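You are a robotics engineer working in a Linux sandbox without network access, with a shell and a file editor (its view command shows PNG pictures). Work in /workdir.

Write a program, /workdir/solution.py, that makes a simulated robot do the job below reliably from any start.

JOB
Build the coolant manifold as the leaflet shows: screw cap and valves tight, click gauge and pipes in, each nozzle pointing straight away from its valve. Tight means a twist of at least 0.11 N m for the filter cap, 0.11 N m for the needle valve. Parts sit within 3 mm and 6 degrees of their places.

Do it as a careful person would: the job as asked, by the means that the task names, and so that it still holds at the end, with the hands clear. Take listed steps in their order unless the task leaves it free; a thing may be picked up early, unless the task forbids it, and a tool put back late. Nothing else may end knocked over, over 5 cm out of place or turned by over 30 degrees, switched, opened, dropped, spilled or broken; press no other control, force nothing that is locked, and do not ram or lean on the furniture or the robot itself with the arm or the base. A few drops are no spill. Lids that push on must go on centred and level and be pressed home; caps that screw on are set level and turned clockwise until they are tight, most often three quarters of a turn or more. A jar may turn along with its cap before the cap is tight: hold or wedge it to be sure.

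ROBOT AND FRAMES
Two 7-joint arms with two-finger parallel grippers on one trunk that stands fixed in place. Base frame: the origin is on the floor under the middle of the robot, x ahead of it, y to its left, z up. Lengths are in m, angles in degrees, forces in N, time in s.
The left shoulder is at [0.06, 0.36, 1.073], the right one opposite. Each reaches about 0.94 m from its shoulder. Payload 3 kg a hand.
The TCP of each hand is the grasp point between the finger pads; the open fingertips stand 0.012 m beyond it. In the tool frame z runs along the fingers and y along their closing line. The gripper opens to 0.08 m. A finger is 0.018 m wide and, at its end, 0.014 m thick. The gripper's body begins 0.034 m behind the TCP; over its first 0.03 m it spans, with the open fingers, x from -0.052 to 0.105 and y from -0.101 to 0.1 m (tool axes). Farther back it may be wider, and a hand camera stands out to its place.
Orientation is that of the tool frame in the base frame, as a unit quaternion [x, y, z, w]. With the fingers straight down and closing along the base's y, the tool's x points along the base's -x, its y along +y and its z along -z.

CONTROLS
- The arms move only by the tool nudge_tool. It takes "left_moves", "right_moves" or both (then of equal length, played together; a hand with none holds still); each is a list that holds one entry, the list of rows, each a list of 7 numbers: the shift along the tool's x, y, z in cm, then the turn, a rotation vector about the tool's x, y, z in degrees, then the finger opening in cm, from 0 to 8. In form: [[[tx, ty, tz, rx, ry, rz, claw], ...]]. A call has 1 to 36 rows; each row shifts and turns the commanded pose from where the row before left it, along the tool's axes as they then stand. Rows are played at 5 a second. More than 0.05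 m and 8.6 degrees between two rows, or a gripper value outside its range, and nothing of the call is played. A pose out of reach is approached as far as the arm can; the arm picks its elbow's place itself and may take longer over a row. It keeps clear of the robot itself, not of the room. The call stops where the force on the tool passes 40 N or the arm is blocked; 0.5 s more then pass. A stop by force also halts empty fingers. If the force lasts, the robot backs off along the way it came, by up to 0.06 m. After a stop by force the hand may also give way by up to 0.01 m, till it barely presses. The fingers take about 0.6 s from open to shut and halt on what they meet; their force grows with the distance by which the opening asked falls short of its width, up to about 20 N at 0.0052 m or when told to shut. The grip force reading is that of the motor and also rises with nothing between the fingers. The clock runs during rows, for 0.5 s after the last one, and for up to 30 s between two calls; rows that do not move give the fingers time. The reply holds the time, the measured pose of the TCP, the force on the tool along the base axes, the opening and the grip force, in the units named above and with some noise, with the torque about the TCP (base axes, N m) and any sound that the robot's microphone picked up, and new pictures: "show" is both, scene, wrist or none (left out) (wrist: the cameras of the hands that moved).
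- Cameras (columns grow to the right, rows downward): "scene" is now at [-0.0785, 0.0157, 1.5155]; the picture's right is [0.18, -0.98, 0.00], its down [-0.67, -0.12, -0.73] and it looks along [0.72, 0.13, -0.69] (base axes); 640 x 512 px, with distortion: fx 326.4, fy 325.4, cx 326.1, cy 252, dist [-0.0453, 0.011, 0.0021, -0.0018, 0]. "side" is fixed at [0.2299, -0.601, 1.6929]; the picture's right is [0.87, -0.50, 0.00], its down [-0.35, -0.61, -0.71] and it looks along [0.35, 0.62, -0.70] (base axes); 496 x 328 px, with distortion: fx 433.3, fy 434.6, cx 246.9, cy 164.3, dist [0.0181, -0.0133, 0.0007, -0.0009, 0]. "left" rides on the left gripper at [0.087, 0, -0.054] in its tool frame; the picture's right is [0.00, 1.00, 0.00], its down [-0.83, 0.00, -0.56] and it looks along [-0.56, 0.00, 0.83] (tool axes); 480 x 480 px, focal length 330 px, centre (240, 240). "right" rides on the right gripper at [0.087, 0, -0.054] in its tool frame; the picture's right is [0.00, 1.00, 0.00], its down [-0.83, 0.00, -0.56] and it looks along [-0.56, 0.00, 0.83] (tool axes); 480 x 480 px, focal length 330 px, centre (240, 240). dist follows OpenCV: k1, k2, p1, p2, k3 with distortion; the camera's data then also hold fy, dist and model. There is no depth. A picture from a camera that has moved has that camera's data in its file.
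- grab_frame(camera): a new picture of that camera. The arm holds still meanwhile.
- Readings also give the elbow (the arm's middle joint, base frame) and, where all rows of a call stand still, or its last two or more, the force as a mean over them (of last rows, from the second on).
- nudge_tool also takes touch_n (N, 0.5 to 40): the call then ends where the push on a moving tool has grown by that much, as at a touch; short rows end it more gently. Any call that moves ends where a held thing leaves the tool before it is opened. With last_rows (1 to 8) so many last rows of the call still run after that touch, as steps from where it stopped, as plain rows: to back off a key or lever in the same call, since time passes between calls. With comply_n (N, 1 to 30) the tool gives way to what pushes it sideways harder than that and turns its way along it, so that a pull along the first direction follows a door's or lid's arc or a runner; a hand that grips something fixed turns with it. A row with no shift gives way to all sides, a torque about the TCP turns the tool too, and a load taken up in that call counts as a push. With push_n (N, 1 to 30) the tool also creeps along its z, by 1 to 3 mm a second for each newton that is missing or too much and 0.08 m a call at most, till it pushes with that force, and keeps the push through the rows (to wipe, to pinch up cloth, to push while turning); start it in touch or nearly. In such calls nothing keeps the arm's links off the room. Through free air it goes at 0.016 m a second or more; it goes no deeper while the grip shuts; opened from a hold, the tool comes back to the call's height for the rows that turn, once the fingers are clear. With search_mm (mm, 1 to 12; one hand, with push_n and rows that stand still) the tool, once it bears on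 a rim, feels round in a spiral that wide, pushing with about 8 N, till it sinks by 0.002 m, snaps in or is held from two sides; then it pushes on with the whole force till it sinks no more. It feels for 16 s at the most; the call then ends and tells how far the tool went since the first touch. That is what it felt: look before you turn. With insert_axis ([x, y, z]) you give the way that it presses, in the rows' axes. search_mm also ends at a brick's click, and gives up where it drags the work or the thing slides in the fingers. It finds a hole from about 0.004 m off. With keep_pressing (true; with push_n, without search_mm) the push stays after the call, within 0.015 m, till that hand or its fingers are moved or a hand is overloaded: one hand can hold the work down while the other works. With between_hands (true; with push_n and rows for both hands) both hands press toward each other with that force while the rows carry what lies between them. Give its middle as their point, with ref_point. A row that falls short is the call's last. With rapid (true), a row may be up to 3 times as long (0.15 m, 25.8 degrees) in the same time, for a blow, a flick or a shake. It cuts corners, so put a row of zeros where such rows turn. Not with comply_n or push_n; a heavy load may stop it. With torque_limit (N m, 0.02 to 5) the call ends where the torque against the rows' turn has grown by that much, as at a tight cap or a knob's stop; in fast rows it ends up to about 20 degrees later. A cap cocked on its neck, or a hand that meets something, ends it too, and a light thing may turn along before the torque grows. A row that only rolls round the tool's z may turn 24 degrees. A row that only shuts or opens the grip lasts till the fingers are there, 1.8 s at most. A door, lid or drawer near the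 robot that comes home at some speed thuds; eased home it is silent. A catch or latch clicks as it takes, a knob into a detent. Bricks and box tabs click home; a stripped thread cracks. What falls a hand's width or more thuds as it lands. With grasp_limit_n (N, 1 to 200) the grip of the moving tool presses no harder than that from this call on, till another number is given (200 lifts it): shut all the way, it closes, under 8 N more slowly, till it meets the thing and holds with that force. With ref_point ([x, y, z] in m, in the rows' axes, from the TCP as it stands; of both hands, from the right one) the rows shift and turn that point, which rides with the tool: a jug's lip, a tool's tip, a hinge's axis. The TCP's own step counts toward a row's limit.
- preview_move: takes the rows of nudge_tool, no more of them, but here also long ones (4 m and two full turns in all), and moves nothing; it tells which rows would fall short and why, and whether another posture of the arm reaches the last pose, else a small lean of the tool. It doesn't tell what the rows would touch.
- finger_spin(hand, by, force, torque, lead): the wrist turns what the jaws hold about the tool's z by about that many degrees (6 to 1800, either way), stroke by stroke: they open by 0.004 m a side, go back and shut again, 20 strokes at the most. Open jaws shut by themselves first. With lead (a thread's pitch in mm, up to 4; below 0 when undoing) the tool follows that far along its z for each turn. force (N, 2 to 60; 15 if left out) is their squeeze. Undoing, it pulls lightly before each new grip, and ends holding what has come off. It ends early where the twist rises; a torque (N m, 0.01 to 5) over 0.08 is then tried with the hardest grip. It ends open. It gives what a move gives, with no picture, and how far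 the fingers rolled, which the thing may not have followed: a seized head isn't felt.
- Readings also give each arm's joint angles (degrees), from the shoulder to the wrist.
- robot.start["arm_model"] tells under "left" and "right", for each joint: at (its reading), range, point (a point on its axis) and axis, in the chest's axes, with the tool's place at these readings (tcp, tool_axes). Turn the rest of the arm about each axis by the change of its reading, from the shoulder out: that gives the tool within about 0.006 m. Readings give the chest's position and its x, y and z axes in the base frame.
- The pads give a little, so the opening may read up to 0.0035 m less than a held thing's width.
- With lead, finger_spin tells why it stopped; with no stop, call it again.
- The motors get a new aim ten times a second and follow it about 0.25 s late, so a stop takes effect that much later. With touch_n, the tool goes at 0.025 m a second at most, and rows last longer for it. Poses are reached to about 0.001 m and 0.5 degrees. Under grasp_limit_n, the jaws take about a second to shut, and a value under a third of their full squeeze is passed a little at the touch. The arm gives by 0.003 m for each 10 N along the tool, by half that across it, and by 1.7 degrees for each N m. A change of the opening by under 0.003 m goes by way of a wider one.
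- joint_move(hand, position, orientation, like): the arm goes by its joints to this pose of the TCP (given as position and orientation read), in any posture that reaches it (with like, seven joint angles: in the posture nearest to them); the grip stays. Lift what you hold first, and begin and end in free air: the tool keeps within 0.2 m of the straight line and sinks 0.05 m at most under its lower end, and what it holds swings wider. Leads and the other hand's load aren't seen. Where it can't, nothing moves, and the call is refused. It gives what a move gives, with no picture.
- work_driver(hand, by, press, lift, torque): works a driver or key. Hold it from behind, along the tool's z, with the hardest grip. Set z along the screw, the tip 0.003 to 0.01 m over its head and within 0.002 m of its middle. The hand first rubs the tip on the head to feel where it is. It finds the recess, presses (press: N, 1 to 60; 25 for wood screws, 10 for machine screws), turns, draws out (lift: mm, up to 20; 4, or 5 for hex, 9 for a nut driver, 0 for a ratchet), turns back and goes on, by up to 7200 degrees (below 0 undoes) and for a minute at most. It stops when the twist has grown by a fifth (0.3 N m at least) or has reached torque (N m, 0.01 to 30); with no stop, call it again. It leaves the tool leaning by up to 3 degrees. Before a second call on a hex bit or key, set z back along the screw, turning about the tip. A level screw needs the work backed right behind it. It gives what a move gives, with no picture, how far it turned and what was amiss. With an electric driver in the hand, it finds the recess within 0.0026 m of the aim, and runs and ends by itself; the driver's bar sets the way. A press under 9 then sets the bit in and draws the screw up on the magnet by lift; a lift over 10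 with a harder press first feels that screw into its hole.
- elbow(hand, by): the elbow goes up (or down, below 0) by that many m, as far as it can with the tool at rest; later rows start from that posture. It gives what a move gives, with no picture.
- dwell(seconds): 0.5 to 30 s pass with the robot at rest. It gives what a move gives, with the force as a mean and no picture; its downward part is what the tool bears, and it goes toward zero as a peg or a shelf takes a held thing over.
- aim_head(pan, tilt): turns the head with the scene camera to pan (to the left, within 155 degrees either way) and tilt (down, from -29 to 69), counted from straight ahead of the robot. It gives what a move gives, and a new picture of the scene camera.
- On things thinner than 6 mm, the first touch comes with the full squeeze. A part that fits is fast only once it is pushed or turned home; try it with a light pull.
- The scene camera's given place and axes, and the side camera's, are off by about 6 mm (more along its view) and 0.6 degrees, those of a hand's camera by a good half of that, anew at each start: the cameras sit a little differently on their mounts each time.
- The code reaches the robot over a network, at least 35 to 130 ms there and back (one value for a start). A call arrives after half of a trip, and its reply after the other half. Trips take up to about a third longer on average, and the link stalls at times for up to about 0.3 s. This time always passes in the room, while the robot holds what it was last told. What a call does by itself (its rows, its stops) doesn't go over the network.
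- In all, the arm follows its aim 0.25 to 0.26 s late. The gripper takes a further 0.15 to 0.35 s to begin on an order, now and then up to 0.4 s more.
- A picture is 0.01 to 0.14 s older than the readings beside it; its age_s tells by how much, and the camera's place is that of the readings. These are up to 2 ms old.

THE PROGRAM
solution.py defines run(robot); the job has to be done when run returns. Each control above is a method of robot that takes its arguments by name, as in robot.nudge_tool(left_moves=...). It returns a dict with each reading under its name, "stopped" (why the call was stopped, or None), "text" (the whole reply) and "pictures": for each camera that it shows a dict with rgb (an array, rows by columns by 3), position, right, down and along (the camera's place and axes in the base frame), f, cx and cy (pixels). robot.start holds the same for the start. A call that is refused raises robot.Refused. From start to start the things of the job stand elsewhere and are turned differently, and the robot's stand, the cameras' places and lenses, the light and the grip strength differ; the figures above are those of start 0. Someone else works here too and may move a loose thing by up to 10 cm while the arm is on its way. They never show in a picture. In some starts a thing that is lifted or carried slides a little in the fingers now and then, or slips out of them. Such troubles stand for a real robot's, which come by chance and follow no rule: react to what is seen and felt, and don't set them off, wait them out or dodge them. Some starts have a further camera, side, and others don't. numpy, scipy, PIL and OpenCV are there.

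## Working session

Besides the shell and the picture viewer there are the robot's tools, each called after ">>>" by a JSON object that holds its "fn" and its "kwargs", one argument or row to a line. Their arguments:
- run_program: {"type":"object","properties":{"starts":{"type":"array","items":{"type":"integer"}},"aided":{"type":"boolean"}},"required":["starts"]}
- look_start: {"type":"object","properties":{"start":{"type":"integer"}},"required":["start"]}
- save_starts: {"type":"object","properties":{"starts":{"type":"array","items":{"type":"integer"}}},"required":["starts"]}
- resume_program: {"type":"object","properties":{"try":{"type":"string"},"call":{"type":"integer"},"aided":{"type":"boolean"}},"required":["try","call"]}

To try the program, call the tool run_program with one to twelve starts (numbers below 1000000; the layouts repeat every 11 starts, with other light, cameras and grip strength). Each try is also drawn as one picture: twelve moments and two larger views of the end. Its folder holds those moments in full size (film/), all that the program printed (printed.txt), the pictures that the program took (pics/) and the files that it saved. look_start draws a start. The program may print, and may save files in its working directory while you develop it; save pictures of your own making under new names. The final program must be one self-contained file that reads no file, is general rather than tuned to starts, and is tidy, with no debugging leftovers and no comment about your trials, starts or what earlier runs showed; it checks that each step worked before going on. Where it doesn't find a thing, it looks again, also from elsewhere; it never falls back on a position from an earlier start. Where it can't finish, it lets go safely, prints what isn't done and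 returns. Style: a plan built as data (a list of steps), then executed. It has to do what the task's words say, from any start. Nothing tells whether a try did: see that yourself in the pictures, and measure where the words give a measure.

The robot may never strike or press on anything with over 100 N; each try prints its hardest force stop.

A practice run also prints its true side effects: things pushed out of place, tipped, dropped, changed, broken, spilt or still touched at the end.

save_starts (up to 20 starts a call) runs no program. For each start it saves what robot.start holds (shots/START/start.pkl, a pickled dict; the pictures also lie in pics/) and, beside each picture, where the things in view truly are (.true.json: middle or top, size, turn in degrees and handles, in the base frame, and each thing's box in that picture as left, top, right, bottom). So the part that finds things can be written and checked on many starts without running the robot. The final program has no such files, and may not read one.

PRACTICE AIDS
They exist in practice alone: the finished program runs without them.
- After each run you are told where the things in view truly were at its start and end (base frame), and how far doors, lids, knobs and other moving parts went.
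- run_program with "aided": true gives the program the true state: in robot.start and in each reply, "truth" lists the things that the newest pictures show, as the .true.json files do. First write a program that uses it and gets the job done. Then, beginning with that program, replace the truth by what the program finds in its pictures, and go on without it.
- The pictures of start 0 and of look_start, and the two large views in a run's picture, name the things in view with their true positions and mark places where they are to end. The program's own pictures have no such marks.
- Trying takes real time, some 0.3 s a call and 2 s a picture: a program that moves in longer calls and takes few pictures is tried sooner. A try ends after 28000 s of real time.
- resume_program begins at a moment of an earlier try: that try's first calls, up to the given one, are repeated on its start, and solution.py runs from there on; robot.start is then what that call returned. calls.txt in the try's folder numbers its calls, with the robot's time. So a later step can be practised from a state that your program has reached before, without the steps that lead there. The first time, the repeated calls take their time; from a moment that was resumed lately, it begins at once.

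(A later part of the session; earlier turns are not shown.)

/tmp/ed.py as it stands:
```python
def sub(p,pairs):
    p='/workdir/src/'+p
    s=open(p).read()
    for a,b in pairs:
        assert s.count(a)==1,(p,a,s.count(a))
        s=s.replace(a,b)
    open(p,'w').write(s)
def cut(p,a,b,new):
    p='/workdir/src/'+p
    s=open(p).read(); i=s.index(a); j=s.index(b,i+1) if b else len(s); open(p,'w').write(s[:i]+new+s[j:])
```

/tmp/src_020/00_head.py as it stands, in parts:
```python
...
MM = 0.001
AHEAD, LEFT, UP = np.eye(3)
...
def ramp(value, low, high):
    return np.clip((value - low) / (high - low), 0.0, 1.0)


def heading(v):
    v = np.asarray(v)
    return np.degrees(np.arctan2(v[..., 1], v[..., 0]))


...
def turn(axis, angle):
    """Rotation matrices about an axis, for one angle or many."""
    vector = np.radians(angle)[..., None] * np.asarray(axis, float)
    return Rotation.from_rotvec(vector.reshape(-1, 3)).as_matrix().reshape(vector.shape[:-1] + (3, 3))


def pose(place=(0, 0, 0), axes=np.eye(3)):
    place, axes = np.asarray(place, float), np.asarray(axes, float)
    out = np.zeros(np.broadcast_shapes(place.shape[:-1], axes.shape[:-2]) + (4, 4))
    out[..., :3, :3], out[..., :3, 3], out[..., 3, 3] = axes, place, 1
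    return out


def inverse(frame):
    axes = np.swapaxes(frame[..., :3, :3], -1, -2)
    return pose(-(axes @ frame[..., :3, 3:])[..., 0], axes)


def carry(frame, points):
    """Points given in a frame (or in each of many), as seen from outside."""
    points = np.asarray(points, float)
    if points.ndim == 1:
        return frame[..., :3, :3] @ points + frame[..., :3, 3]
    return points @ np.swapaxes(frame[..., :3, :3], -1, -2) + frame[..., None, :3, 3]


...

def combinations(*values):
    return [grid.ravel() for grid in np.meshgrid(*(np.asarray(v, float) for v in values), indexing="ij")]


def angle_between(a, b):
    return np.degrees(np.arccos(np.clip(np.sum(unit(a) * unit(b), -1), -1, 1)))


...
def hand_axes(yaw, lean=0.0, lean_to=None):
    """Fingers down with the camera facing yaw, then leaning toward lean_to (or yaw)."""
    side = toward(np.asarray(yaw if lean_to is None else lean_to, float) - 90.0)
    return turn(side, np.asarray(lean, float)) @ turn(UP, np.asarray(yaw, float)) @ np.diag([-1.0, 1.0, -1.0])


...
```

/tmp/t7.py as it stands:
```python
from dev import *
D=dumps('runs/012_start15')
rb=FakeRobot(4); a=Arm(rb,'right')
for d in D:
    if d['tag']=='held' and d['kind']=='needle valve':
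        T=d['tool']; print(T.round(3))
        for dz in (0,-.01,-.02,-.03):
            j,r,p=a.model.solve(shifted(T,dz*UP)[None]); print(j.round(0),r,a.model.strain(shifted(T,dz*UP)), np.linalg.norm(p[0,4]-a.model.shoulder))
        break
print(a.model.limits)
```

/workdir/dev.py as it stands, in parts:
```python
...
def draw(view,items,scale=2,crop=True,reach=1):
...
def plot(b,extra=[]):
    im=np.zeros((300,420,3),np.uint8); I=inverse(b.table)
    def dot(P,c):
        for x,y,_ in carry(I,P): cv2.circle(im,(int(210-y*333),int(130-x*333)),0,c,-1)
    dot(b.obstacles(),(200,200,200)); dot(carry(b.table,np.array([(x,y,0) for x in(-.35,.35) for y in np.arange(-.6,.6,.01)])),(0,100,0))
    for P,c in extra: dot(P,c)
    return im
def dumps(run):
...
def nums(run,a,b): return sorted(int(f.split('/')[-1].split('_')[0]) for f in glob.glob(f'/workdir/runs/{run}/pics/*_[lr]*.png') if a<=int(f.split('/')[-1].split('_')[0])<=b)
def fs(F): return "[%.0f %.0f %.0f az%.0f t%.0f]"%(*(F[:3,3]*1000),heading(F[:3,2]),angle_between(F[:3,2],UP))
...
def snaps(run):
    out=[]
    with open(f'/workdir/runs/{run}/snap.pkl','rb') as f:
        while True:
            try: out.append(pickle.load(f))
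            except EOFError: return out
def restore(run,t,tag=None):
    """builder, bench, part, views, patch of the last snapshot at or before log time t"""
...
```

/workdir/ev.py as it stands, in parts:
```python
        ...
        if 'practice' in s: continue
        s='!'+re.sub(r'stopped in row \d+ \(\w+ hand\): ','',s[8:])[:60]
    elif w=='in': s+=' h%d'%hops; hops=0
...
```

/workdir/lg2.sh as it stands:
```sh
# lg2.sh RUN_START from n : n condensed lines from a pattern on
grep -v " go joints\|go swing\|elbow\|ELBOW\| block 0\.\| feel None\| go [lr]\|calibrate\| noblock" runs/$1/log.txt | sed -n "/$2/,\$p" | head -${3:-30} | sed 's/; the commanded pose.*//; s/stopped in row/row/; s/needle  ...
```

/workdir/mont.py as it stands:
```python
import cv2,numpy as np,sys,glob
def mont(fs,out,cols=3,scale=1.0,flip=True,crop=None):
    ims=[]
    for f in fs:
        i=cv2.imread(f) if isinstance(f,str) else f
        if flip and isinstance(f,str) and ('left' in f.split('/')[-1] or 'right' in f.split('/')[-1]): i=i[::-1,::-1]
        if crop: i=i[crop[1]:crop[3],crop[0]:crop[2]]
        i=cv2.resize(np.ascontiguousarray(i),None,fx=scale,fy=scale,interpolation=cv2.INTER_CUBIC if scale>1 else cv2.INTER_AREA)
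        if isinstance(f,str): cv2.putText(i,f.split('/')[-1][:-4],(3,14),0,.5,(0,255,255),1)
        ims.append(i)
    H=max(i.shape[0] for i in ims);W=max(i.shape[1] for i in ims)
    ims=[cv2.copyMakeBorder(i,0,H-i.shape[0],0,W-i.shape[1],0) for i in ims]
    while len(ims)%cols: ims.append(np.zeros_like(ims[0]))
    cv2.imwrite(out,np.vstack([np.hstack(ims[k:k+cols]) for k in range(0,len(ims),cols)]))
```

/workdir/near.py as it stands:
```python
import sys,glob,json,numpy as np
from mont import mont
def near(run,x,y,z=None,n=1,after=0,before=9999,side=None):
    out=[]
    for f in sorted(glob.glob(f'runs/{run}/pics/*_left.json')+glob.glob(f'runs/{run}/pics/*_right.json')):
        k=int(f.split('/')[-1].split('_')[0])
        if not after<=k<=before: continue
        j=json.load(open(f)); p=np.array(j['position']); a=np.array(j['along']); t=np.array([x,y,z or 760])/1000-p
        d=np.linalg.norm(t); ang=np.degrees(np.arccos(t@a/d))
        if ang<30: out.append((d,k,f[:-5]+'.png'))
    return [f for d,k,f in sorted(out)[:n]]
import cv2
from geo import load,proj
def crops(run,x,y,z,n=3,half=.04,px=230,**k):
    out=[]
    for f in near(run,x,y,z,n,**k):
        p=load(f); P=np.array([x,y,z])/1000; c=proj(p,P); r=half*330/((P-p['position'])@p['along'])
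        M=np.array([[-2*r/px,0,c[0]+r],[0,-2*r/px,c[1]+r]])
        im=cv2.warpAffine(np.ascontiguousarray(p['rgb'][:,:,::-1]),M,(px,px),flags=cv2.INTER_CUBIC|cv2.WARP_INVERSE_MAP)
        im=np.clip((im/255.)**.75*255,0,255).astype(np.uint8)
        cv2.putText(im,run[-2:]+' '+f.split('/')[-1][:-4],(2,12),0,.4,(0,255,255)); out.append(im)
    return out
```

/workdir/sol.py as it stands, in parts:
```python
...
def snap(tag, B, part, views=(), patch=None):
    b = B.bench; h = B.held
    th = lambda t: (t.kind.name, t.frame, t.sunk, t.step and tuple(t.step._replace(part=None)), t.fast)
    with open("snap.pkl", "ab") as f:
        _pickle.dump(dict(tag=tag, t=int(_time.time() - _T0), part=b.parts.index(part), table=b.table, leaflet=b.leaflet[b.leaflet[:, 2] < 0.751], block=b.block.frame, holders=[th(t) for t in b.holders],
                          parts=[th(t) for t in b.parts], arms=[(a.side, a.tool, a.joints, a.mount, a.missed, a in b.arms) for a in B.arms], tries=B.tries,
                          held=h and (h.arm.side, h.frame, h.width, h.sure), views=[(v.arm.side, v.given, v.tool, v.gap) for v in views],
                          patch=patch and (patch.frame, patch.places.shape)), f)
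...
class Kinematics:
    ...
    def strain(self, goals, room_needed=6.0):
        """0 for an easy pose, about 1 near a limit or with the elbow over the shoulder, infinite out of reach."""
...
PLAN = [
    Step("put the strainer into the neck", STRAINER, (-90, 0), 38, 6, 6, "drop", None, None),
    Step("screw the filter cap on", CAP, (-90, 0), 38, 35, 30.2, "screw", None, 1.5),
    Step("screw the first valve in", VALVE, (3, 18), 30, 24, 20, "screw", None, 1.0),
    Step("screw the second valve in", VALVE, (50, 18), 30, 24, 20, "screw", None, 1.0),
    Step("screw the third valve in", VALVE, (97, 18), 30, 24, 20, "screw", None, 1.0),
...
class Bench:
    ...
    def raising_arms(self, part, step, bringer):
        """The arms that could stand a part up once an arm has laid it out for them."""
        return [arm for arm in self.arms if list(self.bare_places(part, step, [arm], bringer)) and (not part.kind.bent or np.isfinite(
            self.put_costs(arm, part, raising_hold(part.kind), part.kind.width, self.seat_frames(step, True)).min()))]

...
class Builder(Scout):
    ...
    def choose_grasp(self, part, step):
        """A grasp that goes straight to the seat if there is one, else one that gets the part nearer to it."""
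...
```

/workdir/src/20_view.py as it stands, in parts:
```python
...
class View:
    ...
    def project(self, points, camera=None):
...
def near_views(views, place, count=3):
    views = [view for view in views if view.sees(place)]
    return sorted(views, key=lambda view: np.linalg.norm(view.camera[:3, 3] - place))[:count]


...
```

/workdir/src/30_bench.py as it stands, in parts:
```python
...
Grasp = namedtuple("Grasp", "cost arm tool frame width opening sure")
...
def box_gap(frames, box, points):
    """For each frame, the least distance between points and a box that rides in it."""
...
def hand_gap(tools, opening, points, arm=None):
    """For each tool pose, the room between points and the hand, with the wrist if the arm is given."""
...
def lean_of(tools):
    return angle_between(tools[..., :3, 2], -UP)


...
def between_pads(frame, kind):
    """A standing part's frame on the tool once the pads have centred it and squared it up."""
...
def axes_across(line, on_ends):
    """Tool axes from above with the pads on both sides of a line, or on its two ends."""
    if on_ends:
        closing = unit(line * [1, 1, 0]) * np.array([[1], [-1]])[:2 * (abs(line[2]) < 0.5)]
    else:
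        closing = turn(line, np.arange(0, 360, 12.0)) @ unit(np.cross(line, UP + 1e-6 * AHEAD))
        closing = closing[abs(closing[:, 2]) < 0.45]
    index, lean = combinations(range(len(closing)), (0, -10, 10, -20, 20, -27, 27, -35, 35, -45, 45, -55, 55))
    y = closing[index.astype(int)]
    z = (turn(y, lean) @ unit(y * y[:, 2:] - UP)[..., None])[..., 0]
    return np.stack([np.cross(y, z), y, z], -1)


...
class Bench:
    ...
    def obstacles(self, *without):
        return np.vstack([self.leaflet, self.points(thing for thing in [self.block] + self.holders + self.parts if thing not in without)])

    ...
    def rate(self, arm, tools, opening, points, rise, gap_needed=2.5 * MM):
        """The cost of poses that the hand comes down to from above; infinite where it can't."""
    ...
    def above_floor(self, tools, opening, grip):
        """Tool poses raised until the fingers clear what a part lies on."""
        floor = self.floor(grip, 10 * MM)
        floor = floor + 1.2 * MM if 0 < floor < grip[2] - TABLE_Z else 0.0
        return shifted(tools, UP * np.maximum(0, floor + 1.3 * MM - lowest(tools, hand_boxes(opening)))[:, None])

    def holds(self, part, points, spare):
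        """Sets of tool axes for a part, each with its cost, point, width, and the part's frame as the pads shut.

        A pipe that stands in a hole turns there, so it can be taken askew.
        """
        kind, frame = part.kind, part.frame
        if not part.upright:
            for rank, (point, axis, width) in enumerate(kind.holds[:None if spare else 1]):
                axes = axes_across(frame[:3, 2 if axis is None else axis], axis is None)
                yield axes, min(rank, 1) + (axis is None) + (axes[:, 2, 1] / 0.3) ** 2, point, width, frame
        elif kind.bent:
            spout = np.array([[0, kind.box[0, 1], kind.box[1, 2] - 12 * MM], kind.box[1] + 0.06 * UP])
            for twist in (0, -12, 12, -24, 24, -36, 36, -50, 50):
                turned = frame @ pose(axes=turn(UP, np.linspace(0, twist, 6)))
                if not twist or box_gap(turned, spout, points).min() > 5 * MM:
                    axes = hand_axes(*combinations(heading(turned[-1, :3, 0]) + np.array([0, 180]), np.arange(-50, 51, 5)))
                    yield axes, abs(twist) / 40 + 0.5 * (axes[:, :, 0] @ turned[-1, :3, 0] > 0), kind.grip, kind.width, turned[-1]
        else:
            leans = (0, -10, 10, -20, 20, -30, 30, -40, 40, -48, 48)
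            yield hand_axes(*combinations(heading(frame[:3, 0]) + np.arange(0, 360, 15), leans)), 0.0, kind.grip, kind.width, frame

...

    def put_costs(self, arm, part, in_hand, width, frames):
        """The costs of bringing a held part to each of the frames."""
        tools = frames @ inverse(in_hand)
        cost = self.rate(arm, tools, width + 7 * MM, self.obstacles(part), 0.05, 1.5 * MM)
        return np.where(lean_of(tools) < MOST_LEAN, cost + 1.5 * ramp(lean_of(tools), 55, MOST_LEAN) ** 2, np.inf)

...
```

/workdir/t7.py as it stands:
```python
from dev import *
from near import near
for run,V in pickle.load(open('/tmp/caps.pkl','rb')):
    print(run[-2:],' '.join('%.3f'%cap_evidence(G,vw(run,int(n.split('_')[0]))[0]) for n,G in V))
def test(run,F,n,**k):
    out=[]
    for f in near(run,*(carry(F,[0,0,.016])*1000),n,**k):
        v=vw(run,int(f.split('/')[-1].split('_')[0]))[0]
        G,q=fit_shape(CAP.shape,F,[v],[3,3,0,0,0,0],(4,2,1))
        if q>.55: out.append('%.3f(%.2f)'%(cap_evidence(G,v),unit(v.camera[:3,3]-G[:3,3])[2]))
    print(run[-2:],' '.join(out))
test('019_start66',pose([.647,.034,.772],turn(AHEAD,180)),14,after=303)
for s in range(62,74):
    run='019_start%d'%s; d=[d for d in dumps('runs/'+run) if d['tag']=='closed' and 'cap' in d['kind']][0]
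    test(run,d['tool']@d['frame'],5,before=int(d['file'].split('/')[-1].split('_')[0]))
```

```bash
cd /workdir && cat > /tmp/e2.py <<'E'
exec(open('/tmp/ed.py').read())
sub('00_head.py',[('''def combinations(''','''def pivoted(frame, centre, spin):
    return pose(centre - spin @ centre, spin) @ frame


def combinations(''')])
cut('30_bench.py','    def holds(self, part, points, spare):','    def put_costs(','''    def holds(self, part, points, spare, twists):
        """Sets of tool axes for a part, each with its cost, point, width, and the part's frame as the pads shut.

        A pipe can be taken askew, as the pads turn it in its hole or on what it lies on.
        """
        kind, frame = part.kind, part.frame
        if not part.upright:
            near = KDTree(points)
            for (rank, (point, axis, width)), twist in itertools.product(enumerate(kind.holds[:None if spare else 1]), twists):
                turned = np.array([pivoted(frame, carry(frame, point), turn(UP, angle)) for angle in np.linspace(0, twist, 5)])
                rubs = (near.query(carry(turned, kind.points))[0] < 3 * MM).sum(1)
                axes = axes_across(turned[-1, :3, 2 if axis is None else axis], axis is None)
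                extra = min(rank, 1) + (axis is None) + abs(twist) / 25 + 4 * ramp(rubs.max() - rubs[0], 2, 12)
                yield axes, extra + (axes[:, 2, 1] / 0.3) ** 2, point, width, turned[-1], twist
        elif kind.bent:
            spout = np.array([[0, kind.box[0, 1], kind.box[1, 2] - 12 * MM], kind.box[1] + 0.06 * UP])
            for twist in (0, -12, 12, -24, 24, -36, 36, -50, 50):
                turned = frame @ pose(axes=turn(UP, np.linspace(0, twist, 6)))
                if not twist or box_gap(turned, spout, points).min() > 5 * MM:
                    axes = hand_axes(*combinations(heading(turned[-1, :3, 0]) + np.array([0, 180]), np.arange(-50, 51, 5)))
                    extra = abs(twist) / 40 + 0.5 * (axes[:, :, 0] @ turned[-1, :3, 0] > 0)
                    yield axes, extra, kind.grip, kind.width, turned[-1], twist
        else:
            leans = (0, -10, 10, -20, 20, -30, 30, -40, 40, -48, 48)
            yield hand_axes(*combinations(heading(frame[:3, 0]) + np.arange(0, 360, 15), leans)), 0.0, kind.grip, kind.width, frame, 0

    def grasps(self, part, without=(), spare=False):
        """The ways to take a part where it is, the best first; with spare, also the makeshift ones."""
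        kind, frame = part.kind, part.frame
        points, own = self.obstacles(part, *without), carry(frame, kind.points)
        loose_pipe, found = kind.bent and not part.upright, []
        rounds = [(0,)] + [(-18, 18, -35, 35, -50, 50)] * (spare and loose_pipe)
        for twists, (play, tight) in itertools.product(rounds, ((7 * MM, 0.0), (4 * MM, 1.0), (2 * MM, 2.5))):
            for axes, extra, point, width, taken, twist in self.holds(part, points, spare, twists):
                grip = carry(taken, point)
                opening = width + 2 * MM + 2 * play + 26 * MM * math.tan(math.radians(abs(twist)))
                tools = self.above_floor(pose(grip - 4 * MM * axes[:, :, 2], axes), opening, grip)
                tilt = angle_between(-axes[:, :, 2], frame[:3, 2])
                base = tight + extra + (np.minimum(tilt, 90) / 40) ** 2 + (lean_of(tools) / 60) ** 2 + 0.5 * (tilt > 5)
                fine = (hand_gap(tools, opening, own) > 1.5 * MM) & (abs(carry(inverse(tools), grip)).max(1, initial=0) < 10.5 * MM)
                if loose_pipe:
                    fine &= hand_gap(tools, width + 4 * MM, carry(taken, kind.points)) > 0.5 * MM
                tools, base = tools[fine], base[fine]
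                for arm in self.arms:
                    for cost, tool in zip(base + self.rate(arm, tools, opening, points, 0.045, min(2.5 * MM, play / 2)), tools):
                        if np.isfinite(cost):
                            in_hand = between_pads(inverse(tool) @ taken, kind) if part.upright else inverse(tool) @ taken
                            found.append(Grasp(cost, arm, tool, in_hand, width, opening, part.upright))
            if found and min(grasp.cost for grasp in found) < (2.5 if part.upright else 5.0) + tight + 3 * any(twists):
                break
        return sorted(found, key=lambda grasp: grasp.cost)

''')
sub('30_bench.py',[("-45, 45, -55, 55))","-45, 45, -55, 55, -65, 65))")])
E
python /tmp/e2.py && sh build.sh && cat > t12.py <<'E'
# all real snapshots of lying pipes: is there a grasp now?
from dev import *
import os
def cases():
    for run in sorted(os.listdir('runs')):
        if not os.path.exists(f'runs/{run}/snap.pkl') or run[:3]<'019': continue
        last=None
        for d in snaps(run):
            n,F,sunk,st,fast=d['parts'][d['part']]
            if d['tag']=='take' and 'pipe' in n and F is not None and angle_between(F[:3,2],UP)>12:
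                if last is None or np.abs(last-F).max()>.3 or np.linalg.norm((last-F)[:3,3])>.015: yield run,d['t']
                last=F
if __name__=='__main__':
    C=list(cases()); k,m=int(sys.argv[1]),int(sys.argv[2])
    for run,t in C[k::m]:
        B,b,p,V,patch=restore(run,t,'take'); s=[s for s in PLAN if s.part is p.kind][0]
        for a in B.arms: a.missed=[]
        t0=time.time(); g=B.choose_grasp(p,s)
        tw=g and angle_between((g.tool@g.frame)[:3,2],p.frame[:3,2])
        if not g or g.cost>9.5 or tw>3: print(run[2:3]+run[-2:],t,p.kind.name[:3],fs(p.frame),g and '%s c%.1f lean%d tw%d w%.0f o%.0f'%(g.arm.side[0],g.cost,lean_of(g.tool),tw,g.width/MM,g.opening/MM),'%.0fs'%(time.time()-t0),flush=True)
    print(len(C))
E
export OMP_NUM_THREADS=1; (timeout 560 python t12.py 0 2 > /tmp/o0 2>&1 & timeout 560 python t12.py 1 2 > /tmp/o1 2>&1; wait); sort /tmp/o0 /tmp/o1
```

```text
075 2947 tal [709 -56 750 az20 t93] r c7.5 lean10 tw34 w7 o41 9s
076 1424 sho [686 -66 749 az48 t93] l c5.0 lean45 tw17 w7 o32 5s
077 1490 sho [789 -157 774 az48 t89] r c10.2 lean20 tw34 w7 o35 5s
078 2051 mid [822 -50 751 az57 t93] None 8s
078 2568 tal [899 -67 785 az40 t111] None 6s
080 1669 mid [731 -150 771 az21 t90] r c7.1 lean10 tw17 w7 o32 4s
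080 2095 tal [829 -11 749 az18 t93] r c9.1 lean27 tw17 w7 o32 10s
080 2174 tal [831 21 749 az-43 t93] l c10.5 lean27 tw49 w7 o54 9s
080 2250 tal [867 68 750 az-66 t93] None 8s
081 3339 sho [678 232 749 az-49 t93] l c6.2 lean27 tw17 w7 o32 4s
082 1354 sho [646 -481 755 az-131 t101] r c9.4 lean10 tw49 w12 o59 8s
082 1835 sho [634 -514 749 az-133 t93] r c7.3 lean10 tw17 w7 o32 3s
082 2416 sho [494 -506 749 az-35 t93] r c8.9 lean20 tw49 w12 o59 4s
084 1338 sho [772 -164 774 az6 t89] l c11.2 lean45 tw34 w7 o41 7s
81
81
963 1446 sho [708 -139 743 az27 t66] r c8.9 lean10 tw31 w7 o41 8s
973 1827 sho [743 -138 779 az-67 t97] l c10.5 lean27 tw17 w12 o37 4s
```

```bash
cd /workdir && for s in 74 75 76 77 78 79 80 81 82 84; do grep -B3 -A14 " drag " runs/020_start$s/log.txt | grep -v " go \|block\|elbow\|ELBOW" | grep "drag\|press\|feel\|pipe" | sed 's/ nozzle pipe//; s/stopped in row/row/; s/; the commanded.*//' | cut -c1-130 | sed "s/^/$s /"; done | head -70
```

```text
78 2061 drag right [821.3 -44.2 768.2 y-165.0 t155.0] [-0.03, 0.052, 0.0]
78 2067 feel None [0.3, 0.7, -0.5]
78 2070 feel row 15 (r [-0.4, 0.1, 0.8]
78 2073 press None [0.6, -0.1, 0.3] 
78 2582 drag right [897.1 -64.7 802.9 y15.0 t140.0] [0.0155, -0.058, 0.0]
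78 2590 feel None [-0.6, 0.1, -0.7]
78 2592 feel None [0.1, -0.1, 1.4]
80 2108 drag left [832.1 -7.3 767.3 y-15.0 t155.0] [0.0, 0.06, 0.0]
80 2122 feel None [0.2, 0.6, -0.5]
80 2124 feel row 13 (l [0.1, -0.2, 1.1]
80 2127 press None [0.1, -0.1, -0.1] snap
80 2180 drag left [832.3 18.3 767.4 y-30.0 t155.0] [0.03, 0.052, 0.0]
80 2190 feel None [0.7, 0.6, 0.6]
80 2192 feel row 16 (l [-0.7, -0.4, 0.3]
80 2196 press None [-1.0, -0.7, 4.5] snap
80 2256 drag left [866.3 63.0 767.6 y150.0 t155.0] [0.0, 0.06, 0.0]
80 2264 feel None [1.0, 0.2, 0.4]
80 2267 feel None [-0.8, 0.5, 0.9]
82 1372 drag right [581.3 -517.3 766.3 y105.0 t180.0] [0.0155, -0.058, 0.0]
82 1380 feel None [-0.4, -0.4, 0.0]
82 1382 feel row 11 (r [-0.4, 0.7, 0.1]
82 1384 press row 15 (right hand): the force on the tool passed its limit at 40 N (the readings are from after the stop)
82 1459 drag right [617.0 -522.3 764.8 y120.0 t180.0] [-0.0, -0.06, 0.0]
82 1466 feel None [0.0, -0.7, 1.0]
82 1467 feel row 8 (ri [0.3, 0.2, -0.5]
82 1469 press None [-2.7, 3.1, 5.1] snap thud
82 1543 drag right [570.2 -512.6 765.2 y-90.0 t168.0] [-0.0, -0.06, 0.0]
82 1550 feel None [0.0, -0.9, -0.5]
82 1551 feel row 10 (r [0.4, 0.4, 1.1]
82 1553 press None [-0.7, 5.9, 5.7] snap thud
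82 1637 drag right [583.8 -529.4 762.8 y75.0 t168.0] [-0.03, -0.052, 0.0]
82 1646 feel None [0.1, 0.6, -0.1]
82 1648 feel row 10 (r [-0.2, 0.2, -0.5]
82 1651 press None [0.2, 2.8, 3.6] snap thud
82 1734 drag right [618.6 -529.6 763.3 y-90.0 t180.0] [-0.03, -0.052, 0.0]
82 1742 feel None [-0.1, 0.5, 0.4]
82 1744 feel row 10 (r [0.0, -0.1, -0.7]
82 1748 press None [-0.5, 0.2, -0.4] snap thud
```

```bash
cd /workdir && cat > /tmp/d1.py <<'E'
from dev import *
ims=[]
for run,t in(('020_start78',2051),('020_start78',2568),('020_start80',2250)):
    B,b,p,V,patch=restore(run,t,'take'); s=[s for s in PLAN if s.part is p.kind][0]
    for a in B.arms: a.missed=[]
    G=b.grasps(p,spare=True); print(run,t,len(G),[(g.arm.side[0],round(g.cost,1),int(lean_of(g.tool))) for g in G[:3]],[len(b.raising_arms(p,s,a)) for a in b.arms])
    leaf=b.leaflet; b.leaflet=leaf[:0]; G=b.grasps(p,spare=True); print('  no leaflet',len(G),[(g.arm.side[0],round(g.cost,1),int(lean_of(g.tool))) for g in G[:3]]); b.leaflet=leaf
    ims.append(cv2.resize(plot(b,[(b.points([p]),(0,0,255))])[20:230,110:320],None,fx=1.7,fy=1.7))
cv2.imwrite('/tmp/a.png',np.hstack(ims))
E
cp /tmp/d1.py t7.py; python t7.py
```

```text
020_start78 2051 0 [] [2, 2]
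  no leaflet 0 []
020_start78 2568 0 [] [2, 2]
  no leaflet 0 []
020_start80 2250 0 [] [1, 1]
  no leaflet 0 []
```

View /tmp/a.png

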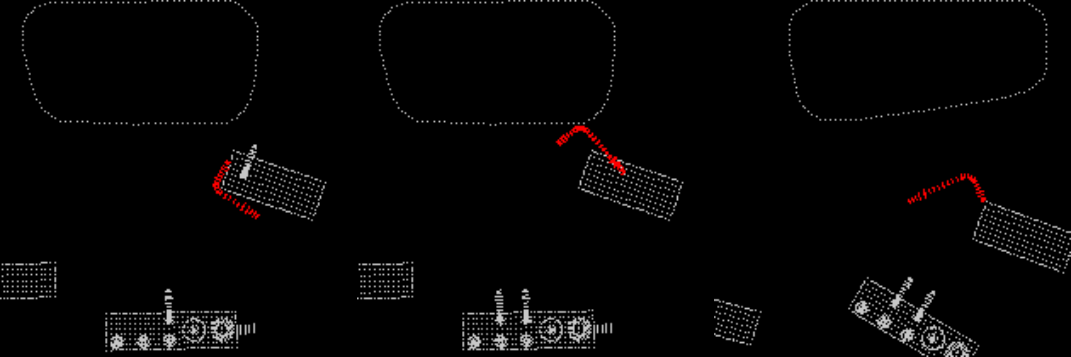

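```bash
cd /workdir && cat > t7.py <<'E'
from dev import *
for run,t in(('020_start78',2568),('020_start80',2250)):
    B,b,p,V,patch=restore(run,t,'take'); s=[s for s in PLAN if s.part is p.kind][0]
    for a in B.arms: a.missed=[]
    kind,frame=p.kind,p.frame; points,own=b.obstacles(p),carry(frame,kind.points); c=np.zeros(7,int)
    for axes,extra,point,width,taken,twist in b.holds(p,points,True,(0,-18,18,-35,35,-50,50)):
        grip=carry(taken,point); opening=width+2*MM+8*MM+26*MM*math.tan(math.radians(abs(twist)))
        tools=b.above_floor(pose(grip-4*MM*axes[:,:,2],axes),opening,grip)
        r=np.isfinite(np.min([a.model.strain(tools) for a in b.arms],0))
        f1=hand_gap(tools,opening,own)>1.5*MM; f2=abs(carry(inverse(tools),grip)).max(1,initial=0)<10.5*MM; f3=hand_gap(tools,width+4*MM,carry(taken,kind.points))>.5*MM
        f4=np.isfinite(np.min([b.rate(a,tools,opening,points,.045,2*MM) for a in b.arms],0))
        c+=[len(r),r.sum(),(r&f1).sum(),(r&f2).sum(),(r&f3).sum(),(r&f4).sum(),(r&f1&f2&f3).sum()]
        if (r&f4).any() and run[-2:]=='80' and point[2]<.01:
            for T in tools[r&f4][:2]: print(twist,point/MM,'lean %d'%lean_of(T),(carry(inverse(T),grip)/MM).round(1),(hand_gap(T[None],opening,own)/MM).round(1))
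    print(c)
a=b.arms[0]
for d in(.80,.83,.86,.89,.92):
    yaw,lean=combinations(np.arange(0,360,30.),np.arange(0,70,5.)); T=pose(a.model.shoulder*[1,1,0]+[d,0,.757],hand_axes(yaw,lean,0)); s=a.model.strain(T)
    T2=pose(a.model.shoulder*[1,1,0]+[d,0,.757],hand_axes(yaw,-lean,0)); s2=a.model.strain(T2)
    print(d,sorted(set(lean[np.isfinite(s)]))[:1],sorted(set(lean[np.isfinite(s2)]))[:1])
E
python t7.py
```

```text
[9450   77   77    1   75   74    0]
0 [0. 0. 8.] lean 65 [65.1 15.2 34.3] [54.4]
0 [0. 0. 8.] lean 45 [23.8  0.  27.8] [19.2]
-18 [0. 0. 8.] lean 41 [11.1 -8.6 19.9] [4.3]
-18 [0. 0. 8.] lean 49 [ 25.7 -16.2  29.7] [19.7]
18 [0. 0. 8.] lean 49 [25.7 16.2 29.7] [19.9]
18 [0. 0. 8.] lean 58 [42.9 23.3 34. ] [35.9]
35 [0. 0. 8.] lean 41 [11.1  8.6 19.9] [4.5]
35 [0. 0. 8.] lean 36 [10.   3.7 18.3] [7.5]
50 [0. 0. 8.] lean 35 [ 7.7  7.5 19.1] [9.1]
50 [0. 0. 8.] lean 35 [-7.7 -7.5 19.1] [9.1]
[9450  511  502   17  454   43   14]
0.8 [np.float64(5.0)] []
0.83 [np.float64(15.0)] []
0.86 [np.float64(30.0)] []
0.89 [] []
0.92 [] []
```

```bash
cd /workdir && python ev.py 020_start82 "DROPPED" 130 | fold -w 4000
```

```text
1280:DROP short 19 30 [423 -567 827 y24 t7] | short 0.60 [646 -480 754 y141 t100] | 1372:drag right [581 -517 766 y105 t180] [0.01, -0.05, 0.0] | short 0.58 [649 -488 749 y136 t93] | 1433:!there was no way to take short | 1459:drag right [617 -522 764 y120 t180] [-0.0, -0.06, 0.0] | short 0.55 [649 -487 752 y137 t98] | 1514:!there was no way to take short | 1543:drag right [570 -512 765 y-90 t168] [-0.0, -0.06, 0.0] | short 0.56 [652 -496 749 y134 t93] | 1613:!there was no way to take short | 1637:drag right [583 -529 762 y75 t168] [-0.03, -0.05, 0.0] | short 0.57 [652 -497 749 y134 t93] | 1709:!there was no way to take short | 1734:drag right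 [618 -529 763 y-90 t180] [-0.03, -0.05, 0.0] | short 0.59 [633 -514 749 y137 t93] | 1820:!there was no way to take short | 1875:grasp 7.71 right 25 w0.00 | set down [446 -991 750 y33 t91] | short 0.56 [446 -989 749 y32 t93] | 2041:grasp 3.96 right 23 w0.00 | in 17 h1 | check 0 | middle 0.30 [391 -729 745 y-53 t0] lost | tall 0.18 [457 -630 745 y-45 t0] lost | short 0.57 [457 -355 749 y145 t93] | 2183:grasp 3.8 right 59 w0.00 | 2189:!fingers closed to 0.0 mm instead of 7.2 | 2226:grasp 7.02 right 26 w0.00 | in 17 h7 | check 0 | short 0.59 [494 -505 749 y54 t93] | 2450:grasp 8.64 right 40 w0.00 | set down [411 -836 750 y30 t92] | short 0.52 [426 -956 749 y-33 t93] | 2591:grasp 3.38 right 48 w0.00 | 2593:!fingers met something on their way down | 2637:grasp 5.78 right 26 w0.00 | 2639:!fingers met something on their way down | 2673:grasp 11 right 45 w0.00 | 2679:!fingers met something on their way down | FAILED: click short pipe in | middle 0.54 [488 -801 810 y-73 t115] | middle 0.29 [492 -807 812 y-59 t117] lost | middle 0.45 [517 -807 751 y-119 t94] | 3186:grasp 7.21 right 34 w0.01 | 3193:!fingers closed to 0.1 mm instead of 10 | 3335:grasp 6.87 right 19 w0.01 | 3343:!fingers closed to 0.0 mm instead of 10 | 3479:grasp 7.58 right 23 w0.00 | 3485:!fingers closed to 0.1 mm instead of 7.2 | 3685:grasp 8.82 right 13 w0.01 | 3691:!fingers closed to 0.3 mm instead of 10 | 3761:grasp 11 right 36 w0.01 | 3766:!fingers closed to 0.1 mm instead of 10 | FAILED: click middle pipe in | 4019:!tall is not to be found | 4174:!tall is not to be found | 4327:!tall is not to be found | 4477:!tall is not to be found | 4624:!tall is not to be found | 4782:!tall is not to be found | 4932:!tall is not to be found | 5092:!tall is not to be found | 5248:!tall is not to be found | 5399:!tall is not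 to be found | FAILED: click tall pipe in
```

```bash
cd /workdir && sh lg2.sh 020_start82 "^2041" 22 120; python - <<'E'
from dev import *
run='020_start82'
D=[d for d in dumps('runs/'+run) if d['kind'].startswith('short') and d['tag'] in('held','check','closed')]
for d in D: print(d['tag'],d['file'].split('/')[-1],end='; ')
sel=[d for d in D][-14:]
ims=[]
for d in D:
    if d['tag']=='check': k=D.index(d); ims+=[np.hstack([cv2.resize(cv2.imread(x['file'])[::-1,::-1],(300,300)) for x in D[k-2:k+1]])]
cv2.imwrite('/tmp/a.png',np.vstack(ims[:2]))
E
```

```text
2041 short 0.626 [446 -989 751 y32 t96.2] [446 -989 752 y32 t96.0]
2041 grasp 3.96 right 23 False 0.0072
2057 closed 0.627 0.0067 25 [4.2, -0.2, -1.5] 3.1
2079 held 0.678 0.627 [0.8, 0.1, 2.2] 0.891
2100 hop (0, 0) 23 [0.7, -1.6] [0.0, 0.0]
2103 in 17 
2104 way out 0.015
2111 check 0 [517 -453 751 y162 t0.0] [517 -453 751 y162 t0.0]
2150 short 0.116 [427 -664 746 y49 t0.1] None
2150 middle 0.309 [391 -729 745 y-53 t0.9] [391 -730 746 y-16 t0.5]
2150 tall 0.185 [457 -630 745 y-45 t0.4] [449 -637 746 y-32 t0.7]
2154 short 0.578 [457 -355 749 y145 t93.0] None
2171 short 0.667 [457 -356 752 y144 t97.6] [457 -355 749 y145 t93.0]
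2183 short 0.677 [457 -356 752 y144 t97.7] [457 -356 752 y144 t97.6]
2183 grasp 3.8 right 59 False 0.0072
2189 SETBACK fingers closed to 0.0 mm instead of 7.2
2218 short 0.663 [457 -356 752 y144 t97.6] [457 -356 752 y144 t97.7]
2226 short 0.621 [457 -356 752 y145 t97.3] [457 -356 752 y144 t97.6]
2226 grasp 7.02 right 26 False 0.0072
2242 closed 0.502 0.0068 25 [3.1, 0.1, -1.0] 0.282
2256 held 0.655 0.502 [0.3, -0.1, 0.5] 0.78
2278 feel  [0.8, -0.3, 0.2]
closed 353_right.png; closed 503_right.png; held 508_right.png; closed 545_right.png; held 550_right.png; check 569_right.png; closed 616_right.png; held 620_right.png; held 634_right.png; held 643_right.png; held 648_right.png; held 656_right.png; held 664_right.png; held 669_right.png; check 678_right.png; closed 710_right.png; held 715_right.png; Traceback (most recent call last):
  File "<stdin>", line 8, in <module>
ValueError: The truth value of an array with more than one element is ambiguous. Use a.any() or a.all()
```

View /tmp/a.png

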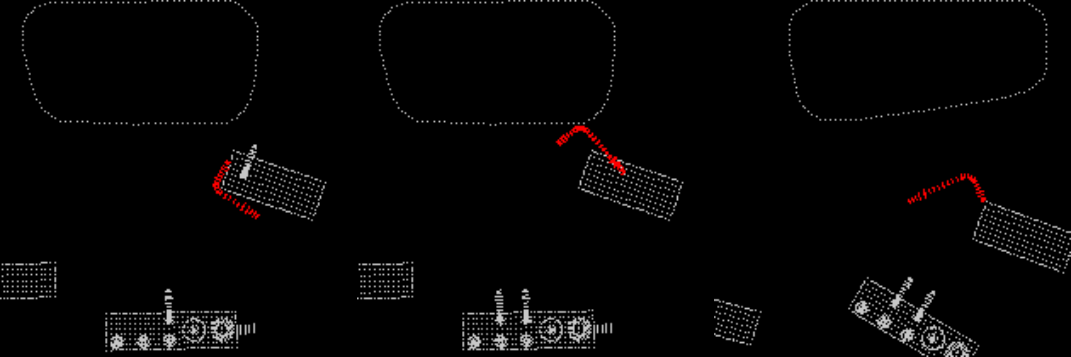

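```bash
cd /workdir && awk '$1>=2100 && $1<=2112' runs/020_start82/log.txt | cut -c1-150; sed -n '560,570p' runs/020_start82/calls.txt | cut -c1-200; python - <<'E'
import cv2,numpy as np
g=lambda n:cv2.resize(cv2.imread(f'/workdir/runs/020_start82/pics/{n}_right.png')[::-1,::-1],(300,300))
cv2.imwrite('/tmp/a.png',np.hstack([g(n) for n in(550,569,669,678)]))
E
```

```text
2100 feel None [-0.7, -1.1, -0.2]
2100 hop (0, 0) 23.1 [0.7, -1.6] [0.0, 0.0]
2103 feel None [2.1, 0.8, -1.2]
2103 in 17.5 
2104 way out 0.015
2107 go right [535.6 -459.6 911.2 y-26.6 t168.0] [911] 1
2110 go joints -11 9 -1 131 0 52 -166 | -12 9 0 131 0 52 -166
2111 block 0.72 [616.2 -451.1 740.0 y-168.0 t0.0] [615.3 -451.8 740.0 y-168.1 t0.0]
2111 check 0 [517.6 -453.6 751.0 y162.0 t0.0] [517.6 -453.6 751.0 y162.0 t0.0]
560 1834.0 s nudge_tool
561 1835.3 s nudge_tool
562 1836.7 s nudge_tool
563 1836.8 s grab_frame
564 1839.4 s nudge_tool
565 1845.7 s nudge_tool
566 1847.8 s elbow
567 1848.0 s grab_frame
568 1851.5 s nudge_tool
569 1852.7 s nudge_tool
570 1854.0 s nudge_tool
```

View /tmp/a.png

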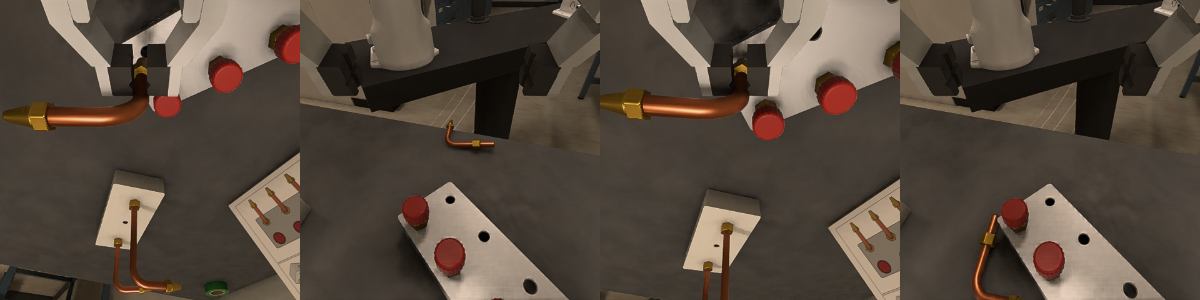

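```bash
cd /workdir && for s in 74 75 76 77 78 79 80 81 82 84; do grep " way out\| check \| in [0-9]\|set down" runs/020_start$s/log.txt | awk '/way out/{w=$4; if(prev~/ in /) p=1; next} /check/{if(p) printf "%s:%s ", w,$3; p=0} {prev=$0}'; done; echo; ls runs/020_start82/pics | grep -A12 "^569_right.png" | grep png | tr '\n' ' '; python - <<'E'
import cv2,numpy as np
from dev import *
N=nums('020_start82',570,600)[:5]
g=lambda n:cv2.resize(cv2.imread(f'/workdir/runs/020_start82/pics/{n}_right.png')[::-1,::-1],(240,240))
cv2.imwrite('/tmp/a.png',np.hstack([g(n) for n in N]))
E
```

```text
0.015:0.482 0.015:0.309 0.015:0.458 0.015:0.256 0.015:0.472 0.015:0.504 0.015:0.534 0.015:0.43 0.015:0.394 0.015:0.687 0.015:0.458 0.015:0.562 0.015:0.522 0.015:0.527 0.015:0.537 0.015:0.627 0.015:0.533 0.015:0.618 0.015:0.557 0.015:0.669 0.015:0 0.015:0.557 0.015:0.639 
569_right.png 572_right.png 575_right.png 577_right.png 580_right.png 583_right.png 585_right.png 
```

View /tmp/a.png

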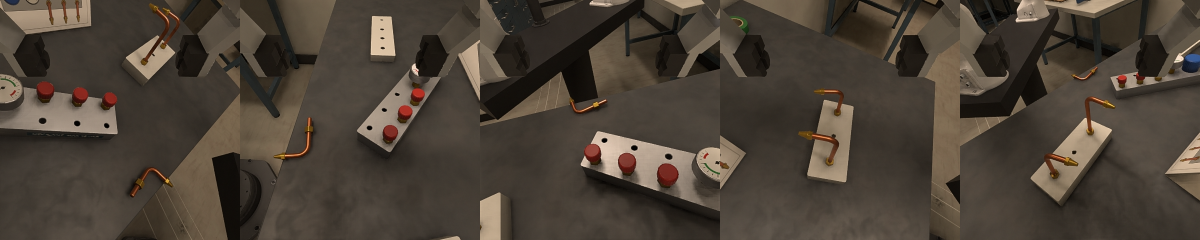

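```bash
cd /workdir && cat > t7.py <<'E'
from dev import *
from near import near
run='020_start82'; ims=[]
S=snaps(run)
import re
for t in(2150,2560,3150,3450):
    d=[d for d in S if d['tag']=='take' and d['t']>=t][0]
    B,b,p,V,patch=restore(run,d['t'],'take')
    f=[x for x in S if x['tag']=='find' and x['t']<=d['t']][-1]
    V=restore(run,f['t'],'find')[3]; v=near_views(V,p.middle,1)[0]
    c=v.project(p.middle); im=draw(v,[(p.kind.shape,p.frame)],2,False)[::-1,::-1]; x,y=np.clip(np.int32(c*2),150,810)
    ims.append(cv2.resize(im[y-150:y+150,x-150:x+150][::-1,::-1],(280,280))); print(d['t'],p.kind.name,fs(p.frame),v.name)
cv2.imwrite('/tmp/a.png',np.hstack(ims))
E
python t7.py; sh lg2.sh 020_start82 "^25[5-9]" 14 110
```

```text
2154 short nozzle pipe [457 -356 749 az-125 t93] 572_right
2603 short nozzle pipe [427 -956 752 az56 t97] 725_right
3152 middle nozzle pipe [518 -807 750 az-46 t94] 801_right
3459 middle nozzle pipe [517 -807 752 az-45 t93] 801_right
2555 short 0.526 [426 -956 749 y-33 t93.0] None
2581 short 0.565 [426 -955 751 y-33 t96.5] [426 -956 749 y-33 t93.0]
2591 short 0.641 [426 -956 752 y-33 t96.8] [426 -955 751 y-33 t96.5]
2591 grasp 3.38 right 48 False 0.0072
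2593 feel  [-0.3, 0.6, 1.2]
2593 SETBACK fingers met something on their way down
2618 short 0.61 [426 -955 752 y-33 t96.8] [426 -956 752 y-33 t96.8]
2637 short 0.605 [426 -955 752 y-33 t96.5] [426 -955 752 y-33 t96.8]
2637 grasp 5.78 right 26 False 0.0072
2639 feel  [0.2, -0.9, 0.1]
2639 SETBACK fingers met something on their way down
2665 short 0.586 [426 -955 751 y-33 t97.0] [426 -955 752 y-33 t96.5]
2673 short 0.631 [426 -956 751 y-33 t96.5] [426 -955 751 y-33 t97.0]
2673 grasp 11 right 45 False 0.0072
```

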